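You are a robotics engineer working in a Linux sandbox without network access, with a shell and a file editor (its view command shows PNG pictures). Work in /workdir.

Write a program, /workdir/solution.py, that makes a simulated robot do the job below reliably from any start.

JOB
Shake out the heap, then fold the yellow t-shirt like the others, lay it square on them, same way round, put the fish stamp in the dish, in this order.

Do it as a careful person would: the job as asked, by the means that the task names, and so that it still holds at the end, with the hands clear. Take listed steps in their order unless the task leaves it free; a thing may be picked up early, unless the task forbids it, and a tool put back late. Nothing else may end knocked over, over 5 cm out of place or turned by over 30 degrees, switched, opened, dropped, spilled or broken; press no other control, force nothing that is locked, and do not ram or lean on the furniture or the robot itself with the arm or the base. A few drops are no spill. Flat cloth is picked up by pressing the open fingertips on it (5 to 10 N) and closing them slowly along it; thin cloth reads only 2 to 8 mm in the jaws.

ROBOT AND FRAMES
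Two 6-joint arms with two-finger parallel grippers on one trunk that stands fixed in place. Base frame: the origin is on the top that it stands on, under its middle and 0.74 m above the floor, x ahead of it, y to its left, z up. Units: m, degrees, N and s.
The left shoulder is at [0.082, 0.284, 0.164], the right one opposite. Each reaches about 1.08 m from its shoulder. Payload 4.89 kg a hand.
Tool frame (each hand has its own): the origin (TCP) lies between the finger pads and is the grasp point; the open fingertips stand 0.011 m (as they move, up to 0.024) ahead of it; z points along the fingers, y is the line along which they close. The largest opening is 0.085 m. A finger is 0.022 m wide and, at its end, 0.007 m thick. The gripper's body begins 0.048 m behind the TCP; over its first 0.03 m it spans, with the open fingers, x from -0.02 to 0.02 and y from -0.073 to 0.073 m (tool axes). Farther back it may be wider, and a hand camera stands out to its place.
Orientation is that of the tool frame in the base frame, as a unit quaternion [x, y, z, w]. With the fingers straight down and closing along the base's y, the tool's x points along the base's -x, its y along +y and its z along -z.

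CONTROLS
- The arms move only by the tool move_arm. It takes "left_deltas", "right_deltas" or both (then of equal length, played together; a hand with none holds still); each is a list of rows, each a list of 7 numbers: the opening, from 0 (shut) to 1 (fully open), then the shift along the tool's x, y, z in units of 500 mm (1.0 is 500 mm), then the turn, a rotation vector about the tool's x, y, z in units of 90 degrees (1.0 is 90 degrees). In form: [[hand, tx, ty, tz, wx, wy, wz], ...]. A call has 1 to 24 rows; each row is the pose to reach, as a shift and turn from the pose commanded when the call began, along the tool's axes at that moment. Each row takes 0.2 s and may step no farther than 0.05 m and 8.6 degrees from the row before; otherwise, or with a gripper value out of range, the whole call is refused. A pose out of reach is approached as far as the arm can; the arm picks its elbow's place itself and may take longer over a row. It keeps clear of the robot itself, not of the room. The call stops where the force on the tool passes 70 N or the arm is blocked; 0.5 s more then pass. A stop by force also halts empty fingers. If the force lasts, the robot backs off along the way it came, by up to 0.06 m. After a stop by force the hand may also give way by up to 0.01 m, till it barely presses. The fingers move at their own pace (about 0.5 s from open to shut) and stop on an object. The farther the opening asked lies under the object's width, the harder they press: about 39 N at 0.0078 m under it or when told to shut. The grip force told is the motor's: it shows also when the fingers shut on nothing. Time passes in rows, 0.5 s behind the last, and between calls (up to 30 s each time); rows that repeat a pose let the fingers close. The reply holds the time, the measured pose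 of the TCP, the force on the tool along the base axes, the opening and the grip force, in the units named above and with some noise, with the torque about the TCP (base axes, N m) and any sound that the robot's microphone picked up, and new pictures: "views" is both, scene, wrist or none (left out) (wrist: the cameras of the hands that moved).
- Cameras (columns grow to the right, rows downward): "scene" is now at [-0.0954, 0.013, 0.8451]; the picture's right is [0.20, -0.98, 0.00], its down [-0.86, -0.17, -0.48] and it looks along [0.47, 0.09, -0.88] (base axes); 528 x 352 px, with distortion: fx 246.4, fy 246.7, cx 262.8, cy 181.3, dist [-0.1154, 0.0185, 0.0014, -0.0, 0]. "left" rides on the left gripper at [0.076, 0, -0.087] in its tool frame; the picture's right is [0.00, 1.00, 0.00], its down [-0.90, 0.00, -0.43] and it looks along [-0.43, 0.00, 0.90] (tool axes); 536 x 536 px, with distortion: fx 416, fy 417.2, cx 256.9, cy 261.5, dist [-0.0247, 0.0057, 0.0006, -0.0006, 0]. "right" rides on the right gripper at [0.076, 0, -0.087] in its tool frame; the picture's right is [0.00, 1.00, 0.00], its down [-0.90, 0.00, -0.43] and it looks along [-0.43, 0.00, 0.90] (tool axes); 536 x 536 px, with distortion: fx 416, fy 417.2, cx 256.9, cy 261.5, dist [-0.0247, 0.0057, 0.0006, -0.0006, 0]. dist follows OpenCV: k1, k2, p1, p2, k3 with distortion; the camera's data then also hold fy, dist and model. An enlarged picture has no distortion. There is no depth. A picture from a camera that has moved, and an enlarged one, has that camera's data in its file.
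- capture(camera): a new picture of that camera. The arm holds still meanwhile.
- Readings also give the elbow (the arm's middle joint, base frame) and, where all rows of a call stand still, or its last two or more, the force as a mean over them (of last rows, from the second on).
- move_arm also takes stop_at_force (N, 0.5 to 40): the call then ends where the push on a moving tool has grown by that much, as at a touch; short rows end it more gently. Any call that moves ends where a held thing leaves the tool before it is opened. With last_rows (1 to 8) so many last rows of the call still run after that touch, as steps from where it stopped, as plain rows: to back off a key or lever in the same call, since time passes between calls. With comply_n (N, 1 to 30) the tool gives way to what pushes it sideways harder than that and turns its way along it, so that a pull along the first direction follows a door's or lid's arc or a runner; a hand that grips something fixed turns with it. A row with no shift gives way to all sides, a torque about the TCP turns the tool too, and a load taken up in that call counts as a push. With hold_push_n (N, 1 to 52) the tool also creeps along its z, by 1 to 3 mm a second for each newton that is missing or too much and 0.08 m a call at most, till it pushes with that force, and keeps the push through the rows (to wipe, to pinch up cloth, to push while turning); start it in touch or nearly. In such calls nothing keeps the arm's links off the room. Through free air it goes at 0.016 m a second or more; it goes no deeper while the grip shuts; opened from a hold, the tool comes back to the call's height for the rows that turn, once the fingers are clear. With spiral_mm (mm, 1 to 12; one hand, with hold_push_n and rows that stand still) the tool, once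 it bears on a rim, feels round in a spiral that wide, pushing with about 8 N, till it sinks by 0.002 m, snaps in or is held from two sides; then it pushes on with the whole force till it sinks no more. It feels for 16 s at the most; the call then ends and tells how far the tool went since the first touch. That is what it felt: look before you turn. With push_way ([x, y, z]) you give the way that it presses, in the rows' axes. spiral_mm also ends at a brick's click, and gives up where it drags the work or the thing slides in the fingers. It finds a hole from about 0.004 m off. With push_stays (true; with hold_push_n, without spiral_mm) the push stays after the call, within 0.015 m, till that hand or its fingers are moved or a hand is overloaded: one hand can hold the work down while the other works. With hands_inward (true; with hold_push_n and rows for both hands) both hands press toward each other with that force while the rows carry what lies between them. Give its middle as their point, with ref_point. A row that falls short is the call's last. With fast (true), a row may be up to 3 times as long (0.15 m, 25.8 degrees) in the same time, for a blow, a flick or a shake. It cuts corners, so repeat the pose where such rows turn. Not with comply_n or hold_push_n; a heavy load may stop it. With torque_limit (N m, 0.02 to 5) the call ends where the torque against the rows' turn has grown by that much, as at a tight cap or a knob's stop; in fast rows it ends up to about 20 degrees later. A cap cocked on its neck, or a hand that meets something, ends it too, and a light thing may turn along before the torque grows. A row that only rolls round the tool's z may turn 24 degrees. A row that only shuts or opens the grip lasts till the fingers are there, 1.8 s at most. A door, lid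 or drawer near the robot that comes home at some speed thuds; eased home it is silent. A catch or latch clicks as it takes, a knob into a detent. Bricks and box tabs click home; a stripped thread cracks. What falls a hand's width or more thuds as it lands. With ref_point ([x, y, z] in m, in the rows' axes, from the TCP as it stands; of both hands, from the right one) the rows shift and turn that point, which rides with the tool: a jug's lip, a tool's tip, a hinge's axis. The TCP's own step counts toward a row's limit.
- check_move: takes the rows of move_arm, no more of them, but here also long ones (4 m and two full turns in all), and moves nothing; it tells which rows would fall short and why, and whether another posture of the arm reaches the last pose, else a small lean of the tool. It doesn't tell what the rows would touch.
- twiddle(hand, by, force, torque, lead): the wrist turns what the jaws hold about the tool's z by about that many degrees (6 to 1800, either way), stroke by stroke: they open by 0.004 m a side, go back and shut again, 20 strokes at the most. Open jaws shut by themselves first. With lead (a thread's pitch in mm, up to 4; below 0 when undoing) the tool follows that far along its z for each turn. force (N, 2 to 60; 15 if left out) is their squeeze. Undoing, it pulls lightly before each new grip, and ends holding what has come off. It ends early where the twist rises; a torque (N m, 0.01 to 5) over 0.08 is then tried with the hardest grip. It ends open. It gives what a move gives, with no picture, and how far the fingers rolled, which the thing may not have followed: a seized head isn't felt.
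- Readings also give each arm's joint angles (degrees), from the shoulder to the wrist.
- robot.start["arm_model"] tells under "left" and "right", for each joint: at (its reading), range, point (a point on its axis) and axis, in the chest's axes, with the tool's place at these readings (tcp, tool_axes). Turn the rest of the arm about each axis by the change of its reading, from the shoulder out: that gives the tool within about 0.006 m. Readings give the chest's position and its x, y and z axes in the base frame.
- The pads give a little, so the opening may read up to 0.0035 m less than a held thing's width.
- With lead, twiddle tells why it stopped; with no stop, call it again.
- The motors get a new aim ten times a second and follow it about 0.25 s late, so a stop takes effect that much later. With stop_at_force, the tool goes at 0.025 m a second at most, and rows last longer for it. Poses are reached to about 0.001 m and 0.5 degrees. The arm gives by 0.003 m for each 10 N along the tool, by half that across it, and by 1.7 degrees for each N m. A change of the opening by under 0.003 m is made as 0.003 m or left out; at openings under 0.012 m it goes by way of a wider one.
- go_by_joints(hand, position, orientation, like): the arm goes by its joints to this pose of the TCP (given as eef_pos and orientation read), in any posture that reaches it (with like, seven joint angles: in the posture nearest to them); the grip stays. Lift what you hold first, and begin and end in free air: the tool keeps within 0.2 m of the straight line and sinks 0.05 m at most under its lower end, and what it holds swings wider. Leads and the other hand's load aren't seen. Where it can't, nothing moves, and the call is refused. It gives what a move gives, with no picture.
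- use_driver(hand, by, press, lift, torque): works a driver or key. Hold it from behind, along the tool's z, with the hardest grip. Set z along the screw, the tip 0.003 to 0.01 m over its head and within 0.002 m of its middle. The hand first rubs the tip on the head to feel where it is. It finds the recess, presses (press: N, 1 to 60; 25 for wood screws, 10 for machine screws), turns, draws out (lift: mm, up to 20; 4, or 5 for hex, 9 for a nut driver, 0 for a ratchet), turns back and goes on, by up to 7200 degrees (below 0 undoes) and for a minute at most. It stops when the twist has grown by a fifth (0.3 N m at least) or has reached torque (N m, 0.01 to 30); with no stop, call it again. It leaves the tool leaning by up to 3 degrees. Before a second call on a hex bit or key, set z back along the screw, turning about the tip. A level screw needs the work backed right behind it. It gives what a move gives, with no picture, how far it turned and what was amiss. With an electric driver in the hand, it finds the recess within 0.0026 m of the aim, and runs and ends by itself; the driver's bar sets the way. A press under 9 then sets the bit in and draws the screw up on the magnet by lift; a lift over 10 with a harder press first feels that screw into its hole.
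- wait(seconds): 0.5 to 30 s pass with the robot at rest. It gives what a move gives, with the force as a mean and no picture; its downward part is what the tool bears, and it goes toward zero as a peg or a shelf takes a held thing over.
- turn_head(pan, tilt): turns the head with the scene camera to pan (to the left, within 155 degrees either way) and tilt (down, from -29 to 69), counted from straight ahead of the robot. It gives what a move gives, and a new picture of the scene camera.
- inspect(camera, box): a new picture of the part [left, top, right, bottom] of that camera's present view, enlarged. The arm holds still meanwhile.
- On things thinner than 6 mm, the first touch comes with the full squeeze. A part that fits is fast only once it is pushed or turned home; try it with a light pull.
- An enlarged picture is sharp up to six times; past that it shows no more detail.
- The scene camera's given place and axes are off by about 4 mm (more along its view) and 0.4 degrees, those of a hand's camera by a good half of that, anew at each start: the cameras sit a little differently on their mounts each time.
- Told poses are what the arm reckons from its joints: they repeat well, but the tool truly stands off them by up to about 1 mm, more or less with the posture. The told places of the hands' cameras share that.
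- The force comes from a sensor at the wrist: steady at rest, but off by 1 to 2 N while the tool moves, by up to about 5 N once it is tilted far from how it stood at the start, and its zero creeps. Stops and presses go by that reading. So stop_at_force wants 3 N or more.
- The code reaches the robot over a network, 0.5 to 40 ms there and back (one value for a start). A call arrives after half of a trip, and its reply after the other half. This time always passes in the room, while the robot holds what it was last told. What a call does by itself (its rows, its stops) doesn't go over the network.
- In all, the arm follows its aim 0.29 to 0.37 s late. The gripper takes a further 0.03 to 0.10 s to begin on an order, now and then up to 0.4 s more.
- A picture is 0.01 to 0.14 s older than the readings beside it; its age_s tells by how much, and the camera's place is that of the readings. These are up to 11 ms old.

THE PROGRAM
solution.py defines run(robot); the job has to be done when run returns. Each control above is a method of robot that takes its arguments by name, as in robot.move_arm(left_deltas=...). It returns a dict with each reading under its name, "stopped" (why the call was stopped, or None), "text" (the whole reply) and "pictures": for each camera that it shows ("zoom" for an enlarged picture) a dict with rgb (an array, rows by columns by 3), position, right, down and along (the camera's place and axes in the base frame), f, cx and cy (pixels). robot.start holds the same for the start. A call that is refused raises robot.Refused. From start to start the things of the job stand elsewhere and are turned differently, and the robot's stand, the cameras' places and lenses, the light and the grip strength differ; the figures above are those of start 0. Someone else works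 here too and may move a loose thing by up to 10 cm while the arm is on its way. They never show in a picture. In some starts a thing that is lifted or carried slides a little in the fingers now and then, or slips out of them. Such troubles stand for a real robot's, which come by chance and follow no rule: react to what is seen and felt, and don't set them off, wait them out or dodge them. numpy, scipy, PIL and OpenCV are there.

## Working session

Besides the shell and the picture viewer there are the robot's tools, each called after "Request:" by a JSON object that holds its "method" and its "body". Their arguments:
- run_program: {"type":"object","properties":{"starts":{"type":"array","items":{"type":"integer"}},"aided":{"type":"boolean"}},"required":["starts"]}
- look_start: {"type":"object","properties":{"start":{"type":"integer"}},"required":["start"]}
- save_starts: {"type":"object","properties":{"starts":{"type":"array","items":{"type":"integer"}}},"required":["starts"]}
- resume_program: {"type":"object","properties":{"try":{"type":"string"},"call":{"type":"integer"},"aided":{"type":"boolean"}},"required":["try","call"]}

Start 0 reads:
clock: 0.0
left_eef_pos: [0.5925, 0.368, 0.356]
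left_orientation: [0.0, 1.0, 0.0, 0.0]
left_force: [0.0, 0.0, 0.0]
left_ft_torque: [0.0, 0.0, 0.0]
left_finger_gap: 0.0851
left_grasp_force: 0.1
left_joint angles: [-9.0, 3.5, 0.0, 85.1, 88.6, 90.0, -9.0]
left_elbow: [0.0869, 0.417, 0.5879]
right_eef_pos: [0.5505, -0.1076, 0.2882]
right_orientation: [0.0, 1.0, 0.001, 0.0]
right_force: [0.0, 0.0, 0.0]
right_ft_torque: [0.0, 0.0, 0.0]
right_finger_gap: 0.0851
right_grasp_force: 0.0
right_joint angles: [19.2, 10.5, 0.0, 87.1, 97.6, 90.0, 19.2]
right_elbow: [0.1309, -0.3879, 0.5821]
chest position: [0.0, 0.0, 0.1641]
chest axes: [[1.0, -0.0002, 0.0], [0.0002, 1.0, 0.0], [0.0, 0.0, 1.0]]
head pan, tilt: [11.3, 61.2]
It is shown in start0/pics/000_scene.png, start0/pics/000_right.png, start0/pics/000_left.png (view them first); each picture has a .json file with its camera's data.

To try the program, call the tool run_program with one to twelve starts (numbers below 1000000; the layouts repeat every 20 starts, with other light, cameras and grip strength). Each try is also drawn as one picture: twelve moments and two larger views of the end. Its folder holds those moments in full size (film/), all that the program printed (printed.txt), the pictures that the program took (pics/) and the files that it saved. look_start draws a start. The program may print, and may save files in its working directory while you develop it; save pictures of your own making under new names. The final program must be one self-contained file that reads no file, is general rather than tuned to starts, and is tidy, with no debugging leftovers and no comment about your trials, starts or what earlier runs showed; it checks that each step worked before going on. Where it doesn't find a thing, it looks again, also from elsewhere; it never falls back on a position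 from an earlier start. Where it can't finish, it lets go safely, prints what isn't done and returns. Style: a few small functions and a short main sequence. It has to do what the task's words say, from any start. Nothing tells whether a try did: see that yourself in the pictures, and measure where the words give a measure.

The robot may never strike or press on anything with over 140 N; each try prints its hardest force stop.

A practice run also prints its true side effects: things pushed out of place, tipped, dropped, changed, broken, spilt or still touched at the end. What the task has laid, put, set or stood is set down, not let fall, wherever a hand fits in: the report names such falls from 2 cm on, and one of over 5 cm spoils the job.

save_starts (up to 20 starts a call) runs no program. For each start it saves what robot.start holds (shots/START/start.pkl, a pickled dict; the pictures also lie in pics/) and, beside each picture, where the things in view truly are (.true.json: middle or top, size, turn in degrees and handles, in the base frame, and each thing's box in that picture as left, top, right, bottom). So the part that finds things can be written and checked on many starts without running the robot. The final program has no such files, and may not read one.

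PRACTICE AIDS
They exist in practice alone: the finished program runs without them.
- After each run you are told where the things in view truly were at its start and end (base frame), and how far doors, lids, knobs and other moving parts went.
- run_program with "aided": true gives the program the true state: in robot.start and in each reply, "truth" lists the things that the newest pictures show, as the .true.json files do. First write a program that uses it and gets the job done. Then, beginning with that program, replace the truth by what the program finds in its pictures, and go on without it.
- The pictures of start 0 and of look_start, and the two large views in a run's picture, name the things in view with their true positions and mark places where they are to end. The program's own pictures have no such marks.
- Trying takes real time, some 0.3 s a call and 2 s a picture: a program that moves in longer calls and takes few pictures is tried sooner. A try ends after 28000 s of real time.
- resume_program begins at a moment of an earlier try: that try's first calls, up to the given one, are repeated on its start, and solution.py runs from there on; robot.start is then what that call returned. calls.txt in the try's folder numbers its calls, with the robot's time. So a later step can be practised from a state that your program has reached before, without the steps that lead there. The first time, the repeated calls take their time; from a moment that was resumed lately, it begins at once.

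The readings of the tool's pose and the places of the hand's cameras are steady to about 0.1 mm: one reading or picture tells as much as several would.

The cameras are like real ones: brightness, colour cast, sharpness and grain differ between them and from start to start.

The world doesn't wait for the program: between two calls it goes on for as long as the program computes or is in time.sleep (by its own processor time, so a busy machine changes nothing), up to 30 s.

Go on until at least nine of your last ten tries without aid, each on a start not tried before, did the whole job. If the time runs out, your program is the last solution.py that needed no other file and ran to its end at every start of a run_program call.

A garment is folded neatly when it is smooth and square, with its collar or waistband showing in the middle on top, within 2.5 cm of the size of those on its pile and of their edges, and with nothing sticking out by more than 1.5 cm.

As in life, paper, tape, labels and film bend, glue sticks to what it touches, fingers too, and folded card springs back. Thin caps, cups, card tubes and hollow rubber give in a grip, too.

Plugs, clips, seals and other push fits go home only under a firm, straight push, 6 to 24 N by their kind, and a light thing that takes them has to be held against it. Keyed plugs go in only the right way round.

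```bash
cd /workdir; ls -laR . | head -50; cat start0/pics/*.json; nproc; free -g; python3 -V; pip list 2>/dev/null
```

```text
.:
total 16
drwxr-xr-x  4 agent agent 4096 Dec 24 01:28 .
drwxr-xr-x 22 root  root  4096 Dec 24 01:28 ..
drwxr-xr-x  2 agent agent 4096 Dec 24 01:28 pics
drwxr-xr-x  3 agent agent 4096 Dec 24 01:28 start0

./pics:
total 8
drwxr-xr-x 2 agent agent 4096 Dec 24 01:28 .
drwxr-xr-x 4 agent agent 4096 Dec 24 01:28 ..

./start0:
total 12
drwxr-xr-x 3 agent agent 4096 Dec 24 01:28 .
drwxr-xr-x 4 agent agent 4096 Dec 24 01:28 ..
drwxr-xr-x 2 agent agent 4096 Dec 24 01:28 pics

./start0/pics:
total 980
drwxr-xr-x 2 agent agent   4096 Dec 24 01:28 .
drwxr-xr-x 3 agent agent   4096 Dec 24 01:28 ..
-rw-r--r-- 1 agent agent    276 Jan  1  1970 000_left.json
-rw-r--r-- 1 agent agent 310575 Jan  1  1970 000_left.png
-rw-r--r-- 1 agent agent    276 Jan  1  1970 000_right.json
-rw-r--r-- 1 agent agent 394223 Jan  1  1970 000_right.png
-rw-r--r-- 1 agent agent    272 Jan  1  1970 000_scene.json
-rw-r--r-- 1 agent agent 273785 Jan  1  1970 000_scene.png
{"position": [0.5166, 0.3686, 0.4431], "right": [0.0026, 1.0, -0.0018], "down": [0.9019, -0.0016, 0.4319], "along": [0.4319, -0.0028, -0.9019], "f": 416.0, "cx": 256.9, "cy": 261.5, "fy": 417.2, "dist": [-0.0247, 0.0057, 0.0006, -0.0006, 0], "model": "radial", "age_s": 0.039}{"position": [0.4757, -0.1087, 0.3742], "right": [0.0025, 1.0, -0.0007], "down": [0.9014, -0.002, 0.4329], "along": [0.4329, -0.0017, -0.9014], "f": 416.0, "cx": 256.9, "cy": 261.5, "fy": 417.2, "dist": [-0.0247, 0.0057, 0.0006, -0.0006, 0], "model": "radial", "age_s": 0.051}{"position": [-0.0954, 0.013, 0.8451], "right": [0.1962, -0.9806, 0.0], "down": [-0.8593, -0.172, -0.4817], "along": [0.4723, 0.0945, -0.8763], "f": 246.4, "cx": 262.8, "cy":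 181.3, "fy": 246.7, "dist": [-0.1154, 0.0185, 0.0014, -0.0, 0], "model": "radial", "age_s": 0.02}2
               total        used        free      shared  buff/cache   available
Mem:               3           0           3           0           0           3
Swap:              0           0           0
Python 3.13.15
```

View /workdir/start0/pics/000_scene.png

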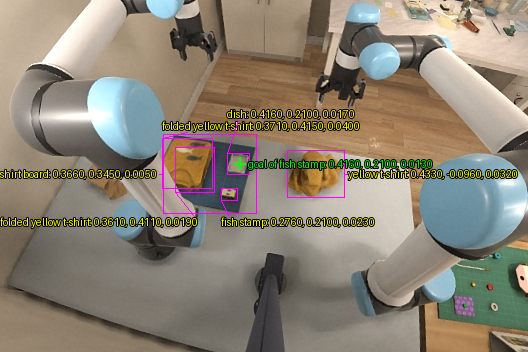

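View /workdir/start0/pics/000_left.png

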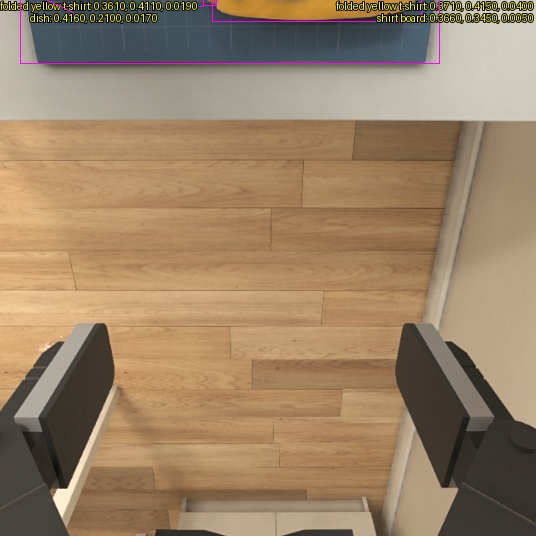

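View /workdir/start0/pics/000_right.png

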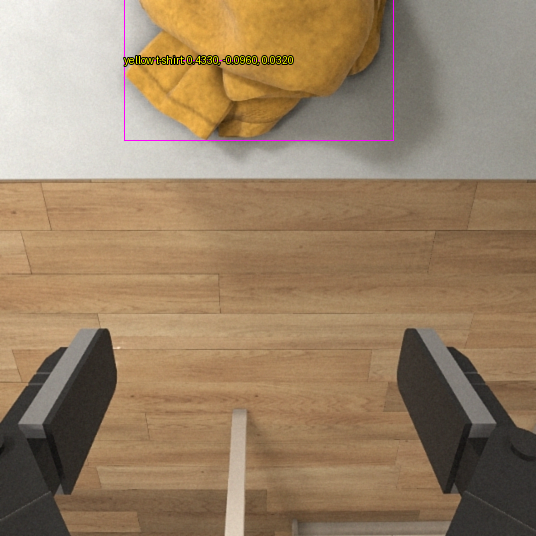

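Request:
{"method": "save_starts", "body": {"starts": [0,1,2,3,4,5,6,7,8,9,10,11,12,13,14,15,16,17,18,19]}}

```text
shots/0: start.pkl, pics/000_scene.true.json, pics/000_right.true.json, pics/000_left.true.json
shots/1: start.pkl, pics/000_scene.true.json, pics/000_right.true.json, pics/000_left.true.json
shots/2: start.pkl, pics/000_scene.true.json, pics/000_right.true.json, pics/000_left.true.json
shots/3: start.pkl, pics/000_scene.true.json, pics/000_right.true.json, pics/000_left.true.json
shots/4: start.pkl, pics/000_scene.true.json, pics/000_right.true.json, pics/000_left.true.json
shots/5: start.pkl, pics/000_scene.true.json, pics/000_right.true.json, pics/000_left.true.json
shots/6: start.pkl, pics/000_scene.true.json, pics/000_right.true.json, pics/000_left.true.json
shots/7: start.pkl, pics/000_scene.true.json, pics/000_right.true.json, pics/000_left.true.json
shots/8: start.pkl, pics/000_scene.true.json, pics/000_right.true.json, pics/000_left.true.json
shots/9: start.pkl, pics/000_scene.true.json, pics/000_right.true.json, pics/000_left.true.json
shots/10: start.pkl, pics/000_scene.true.json, pics/000_right.true.json, pics/000_left.true.json
shots/11: start.pkl, pics/000_scene.true.json, pics/000_right.true.json, pics/000_left.true.json
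shots/12: start.pkl, pics/000_scene.true.json, pics/000_right.true.json, pics/000_left.true.json
shots/13: start.pkl, pics/000_scene.true.json, pics/000_right.true.json, pics/000_left.true.json
shots/14: start.pkl, pics/000_scene.true.json, pics/000_right.true.json, pics/000_left.true.json
shots/15: start.pkl, pics/000_scene.true.json, pics/000_right.true.json, pics/000_left.true.json
shots/16: start.pkl, pics/000_scene.true.json, pics/000_right.true.json, pics/000_left.true.json
shots/17: start.pkl, pics/000_scene.true.json, pics/000_right.true.json, pics/000_left.true.json
shots/18: start.pkl, pics/000_scene.true.json, pics/000_right.true.json, pics/000_left.true.json
shots/19: start.pkl, pics/000_scene.true.json, pics/000_right.true.json, pics/000_left.true.json
```

```bash
cd /workdir; ls shots/0 shots/0/pics; cat shots/0/pics/000_scene.true.json; python3 -c "
import pickle
d=pickle.load(open('shots/0/start.pkl','rb'))
for k,v in d.items():
    if k=='pictures':
        for c,p in v.items(): print(c,{a:(b if a!='rgb' else b.shape) for a,b in p.items()})
    else: print(k,':',v)
"
python3 -c "
import cv2,scipy,numpy,PIL; print(cv2.__version__,scipy.__version__,numpy.__version__,PIL.__version__)
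import pkgutil; print([m.name for m in pkgutil.iter_modules() if 'site-packages' in str(m.module_finder)])"; which gcc g++ cc clang
```

```text
shots/0:
pics
start.pkl

shots/0/pics:
000_left.json
000_left.png
000_left.true.json
000_right.json
000_right.png
000_right.true.json
000_scene.json
000_scene.png
000_scene.true.json
{"time_s": 0.0, "things": [{"name": "yellow t-shirt", "centre": [0.433, -0.096, 0.032], "corners": [[0.531, -0.14, 0.002], [0.362, 0.004, 0.004], [0.332, -0.045, 0.004], [0.481, -0.213, 0.008]], "top_z": 0.111, "own_corners": [[0.354, -0.1, 0.001], [0.426, -0.091, 0.001], [0.482, -0.194, 0.001], [0.378, -0.019, 0.001]], "lies_open": 0.21, "neck": [0.517, -0.118, 0.005], "box": [287, 150, 344, 197]}, {"name": "fish stamp", "centre": [0.276, 0.21, 0.023], "size": [0.05, 0.03, 0.027], "yaw": 90.0, "tilt": 0, "foot_top_z": [0.009, 0.036], "box": [221, 188, 237, 200]}, {"name": "dish", "top": [0.416, 0.21, 0.013], "size": [0.062, 0.077], "yaw": 90.0}, {"name": "folded yellow t-shirt", "centre": [0.371, 0.415, 0.04], "size": [0.189, 0.229, 0.021], "yaw": 91.0, "tilt": 0, "foot_top_z": [0.03, 0.051], "box": [162, 138, 212, 188]}, {"name": "folded yellow t-shirt", "centre": [0.361, 0.411, 0.019], "size": [0.189, 0.229, 0.021], "yaw": 89.0, "tilt": 0, "foot_top_z": [0.007, 0.031], "box": [175, 147, 214, 192]}, {"name": "dish", "centre": [0.416, 0.21, 0.017], "size": [0.07, 0.085, 0.016], "yaw": 90.0, "tilt": 0, "foot_top_z": [0.009, 0.025], "box": [227, 153, 249, 174]}, {"name": "shirt board", "centre": [0.366, 0.345, 0.005], "size": [0.37, 0.3, 0.009], "yaw": 90.0, "tilt": 0, "foot_top_z": [0.0, 0.009], "box": [163, 134, 256, 213]}]}stopped : None
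text : clock: 0.0
left_eef_pos: [0.5925, 0.368, 0.356]
left_orientation: [0.0, 1.0, 0.0, 0.0]
left_force: [0.0, 0.0, 0.0]
left_ft_torque: [0.0, 0.0, 0.0]
left_finger_gap: 0.0851
left_grasp_force: 0.1
left_joint angles: [-9.0, 3.5, 0.0, 85.1, 88.6, 90.0, -9.0]
left_elbow: [0.0869, 0.417, 0.5879]
right_eef_pos: [0.5505, -0.1076, 0.2882]
right_orientation: [0.0, 1.0, 0.001, 0.0]
right_force: [0.0, 0.0, 0.0]
right_ft_torque: [0.0, 0.0, 0.0]
right_finger_gap: 0.0851
right_grasp_force: 0.0
right_joint angles: [19.2, 10.5, 0.0, 87.1, 97.6, 90.0, 19.2]
right_elbow: [0.1309, -0.3879, 0.5821]
chest position: [0.0, 0.0, 0.1641]
chest axes: [[1.0, -0.0002, 0.0], [0.0002, 1.0, 0.0], [0.0, 0.0, 1.0]]
head pan, tilt: [11.3, 61.2]
clock : 0.0
left_eef_pos : [0.5925, 0.368, 0.356]
left_orientation : [0.0, 1.0, 0.0, 0.0]
left_force : [0.0, 0.0, 0.0]
left_ft_torque : [0.0, 0.0, 0.0]
left_finger_gap : 0.0851
left_grasp_force : 0.1
left_joint angles : [-9.0, 3.5, 0.0, 85.1, 88.6, 90.0, -9.0]
left_elbow : [0.0869, 0.417, 0.5879]
right_eef_pos : [0.5505, -0.1076, 0.2882]
right_orientation : [0.0, 1.0, 0.001, 0.0]
right_force : [0.0, 0.0, 0.0]
right_ft_torque : [0.0, 0.0, 0.0]
right_finger_gap : 0.0851
right_grasp_force : 0.0
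right_joint angles : [19.2, 10.5, 0.0, 87.1, 97.6, 90.0, 19.2]
right_elbow : [0.1309, -0.3879, 0.5821]
chest position : [0.0, 0.0, 0.1641]
chest axes : [[1.0, -0.0002, 0.0], [0.0002, 1.0, 0.0], [0.0, 0.0, 1.0]]
head pan, tilt : [11.3, 61.2]
scene {'position': array([-0.0954,  0.013 ,  0.8451]), 'right': array([ 0.1962, -0.9806,  0.    ]), 'down': array([-0.8593, -0.172 , -0.4817]), 'along': array([ 0.4723,  0.0945, -0.8763]), 'f': 246.4, 'cx': 262.8, 'cy': 181.3, 'fy': 246.7, 'dist': array([-0.1154,  0.0185,  0.0014, -0.    ,  0.    ]), 'model': 'radial', 'age_s': 0.02, 'rgb': (352, 528, 3)}
right {'position': array([ 0.4757, -0.1087,  0.3742]), 'right': array([ 2.5e-03,  1.0e+00, -7.0e-04]), 'down': array([ 0.9014, -0.002 ,  0.4329]), 'along': array([ 0.4329, -0.0017, -0.9014]), 'f': 416.0, 'cx': 256.9, 'cy': 261.5, 'fy': 417.2, 'dist': array([-0.0247,  0.0057,  0.0006, -0.0006,  0.    ]), 'model': 'radial', 'age_s': 0.051, 'rgb': (536, 536, 3)}
left {'position': array([0.5166, 0.3686, 0.4431]), 'right': array([ 0.0026,  1.    , -0.0018]), 'down': array([ 0.9019, -0.0016,  0.4319]), 'along': array([ 0.4319, -0.0028, -0.9019]), 'f': 416.0, 'cx': 256.9, 'cy': 261.5, 'fy': 417.2, 'dist': array([-0.0247,  0.0057,  0.0006, -0.0006,  0.    ]), 'model': 'radial', 'age_s': 0.039, 'rgb': (536, 536, 3)}
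arm_model : {'left': {'at': [-8.97, 3.52, 0.0, 85.07, 88.57, 90.0, -9.0], 'range': [[-170.0, 170.0], [-95.0, 112.0], [0.0, 0.0], [2.0, 164.0], [-66.0, 273.0], [-170.0, 170.0], [-175.0, 175.0]], 'point': [[0.06, 0.42, 0.0], [0.0815, 0.2837, 0.0], [0.0815, 0.2837, 0.0], [0.0869, 0.4172, 0.4242], [0.474, 0.4783, 0.4339], [0.4938, 0.3528, 0.4339], [0.5925, 0.3684, 0.3339]], 'axis': [[0.0, 0.0, -1.0], [-0.1559, 0.9878, 0.0], [0.0, 0.0, 0.0], [-0.1559, 0.9878, 0.0], [0.1559, -0.9878, 0.0], [0.9878, 0.1559, -0.0002], [0.0002, 0.0, 1.0]], 'slides': [False, False, False, False, False, False, False], 'tcp': [0.5925, 0.3684, 0.1918], 'tool_axes': [[-1.0, 0.0005, 0.0002], [0.0005, 1.0, 0.0], [-0.0002, 0.0, -1.0]]}, 'right': {'at': [19.16, 10.46, 0.0, 87.13, 97.64, 89.95, 19.18], 'range': [[-170.0, 170.0], [-95.0, 112.0], [0.0, 0.0], [2.0, 164.0], [-66.0, 273.0], [-170.0, 170.0], [-175.0, 175.0]], 'point': [[0.06, -0.42, 0.0], [0.0147, -0.2896, 0.0], [0.0147, -0.2896, 0.0], [0.1306, -0.3881, 0.418], [0.4976, -0.2606, 0.3662], [0.456, -0.1406, 0.3662], [0.5505, -0.1077, 0.2663]], 'axis': [[0.0, 0.0, 1.0], [-0.3281, 0.9446, 0.0], [0.0, 0.0, 0.0], [-0.3281, 0.9446, 0.0], [0.3281, -0.9446, 0.0], [-0.9446, -0.3281, -0.0008], [0.0005, 0.001, -1.0]], 'slides': [False, False, False, False, False, False, False], 'tcp': [0.5506, -0.1075, 0.1242], 'tool_axes': [[-1.0, 0.0005, -0.0005], [0.0005, 1.0, 0.001], [0.0005, 0.001, -1.0]]}}
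4.12.0 1.16.1 2.3.5 12.3.0
['OpenGL', 'PIL', 'absl', 'etils', 'fsspec', 'glfw', 'importlib_resources', 'mujoco', 'numpy', 'scipy', 'typing_extensions', 'zipp']which: no gcc in (/usr/local/sbin:/usr/local/bin:/usr/sbin:/usr/bin:/sbin:/bin)
which: no g++ in (/usr/local/sbin:/usr/local/bin:/usr/sbin:/usr/bin:/sbin:/bin)
which: no cc in (/usr/local/sbin:/usr/local/bin:/usr/sbin:/usr/bin:/sbin:/bin)
which: no clang in (/usr/local/sbin:/usr/local/bin:/usr/sbin:/usr/bin:/sbin:/bin)
```

```bash
cd /workdir; python3 -c "
import cv2,numpy as np
for k in range(2):
    ims=[cv2.imread(f'shots/{i}/pics/000_scene.png') for i in range(k*10,k*10+10)]
    print([i.shape for i in ims])
    ims=[cv2.resize(i,(528,352)) for i in ims]
    for j,i in enumerate(ims): cv2.putText(i,str(k*10+j),(5,25),0,0.9,(0,0,255),2)
    ims+= [ims[0]*0]*2
    cv2.imwrite(f'pics/m{k}.png',np.vstack([np.hstack(ims[r*3:r*3+3]) for r in range(4)]))
"
```

```text
[(352, 528, 3), (352, 528, 3), (352, 528, 3), (352, 528, 3), (352, 528, 3), (352, 528, 3), (352, 528, 3), (352, 528, 3), (352, 528, 3), (352, 528, 3)]
[(352, 528, 3), (352, 528, 3), (352, 528, 3), (352, 528, 3), (352, 528, 3), (352, 528, 3), (352, 528, 3), (352, 528, 3), (352, 528, 3), (352, 528, 3)]
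```

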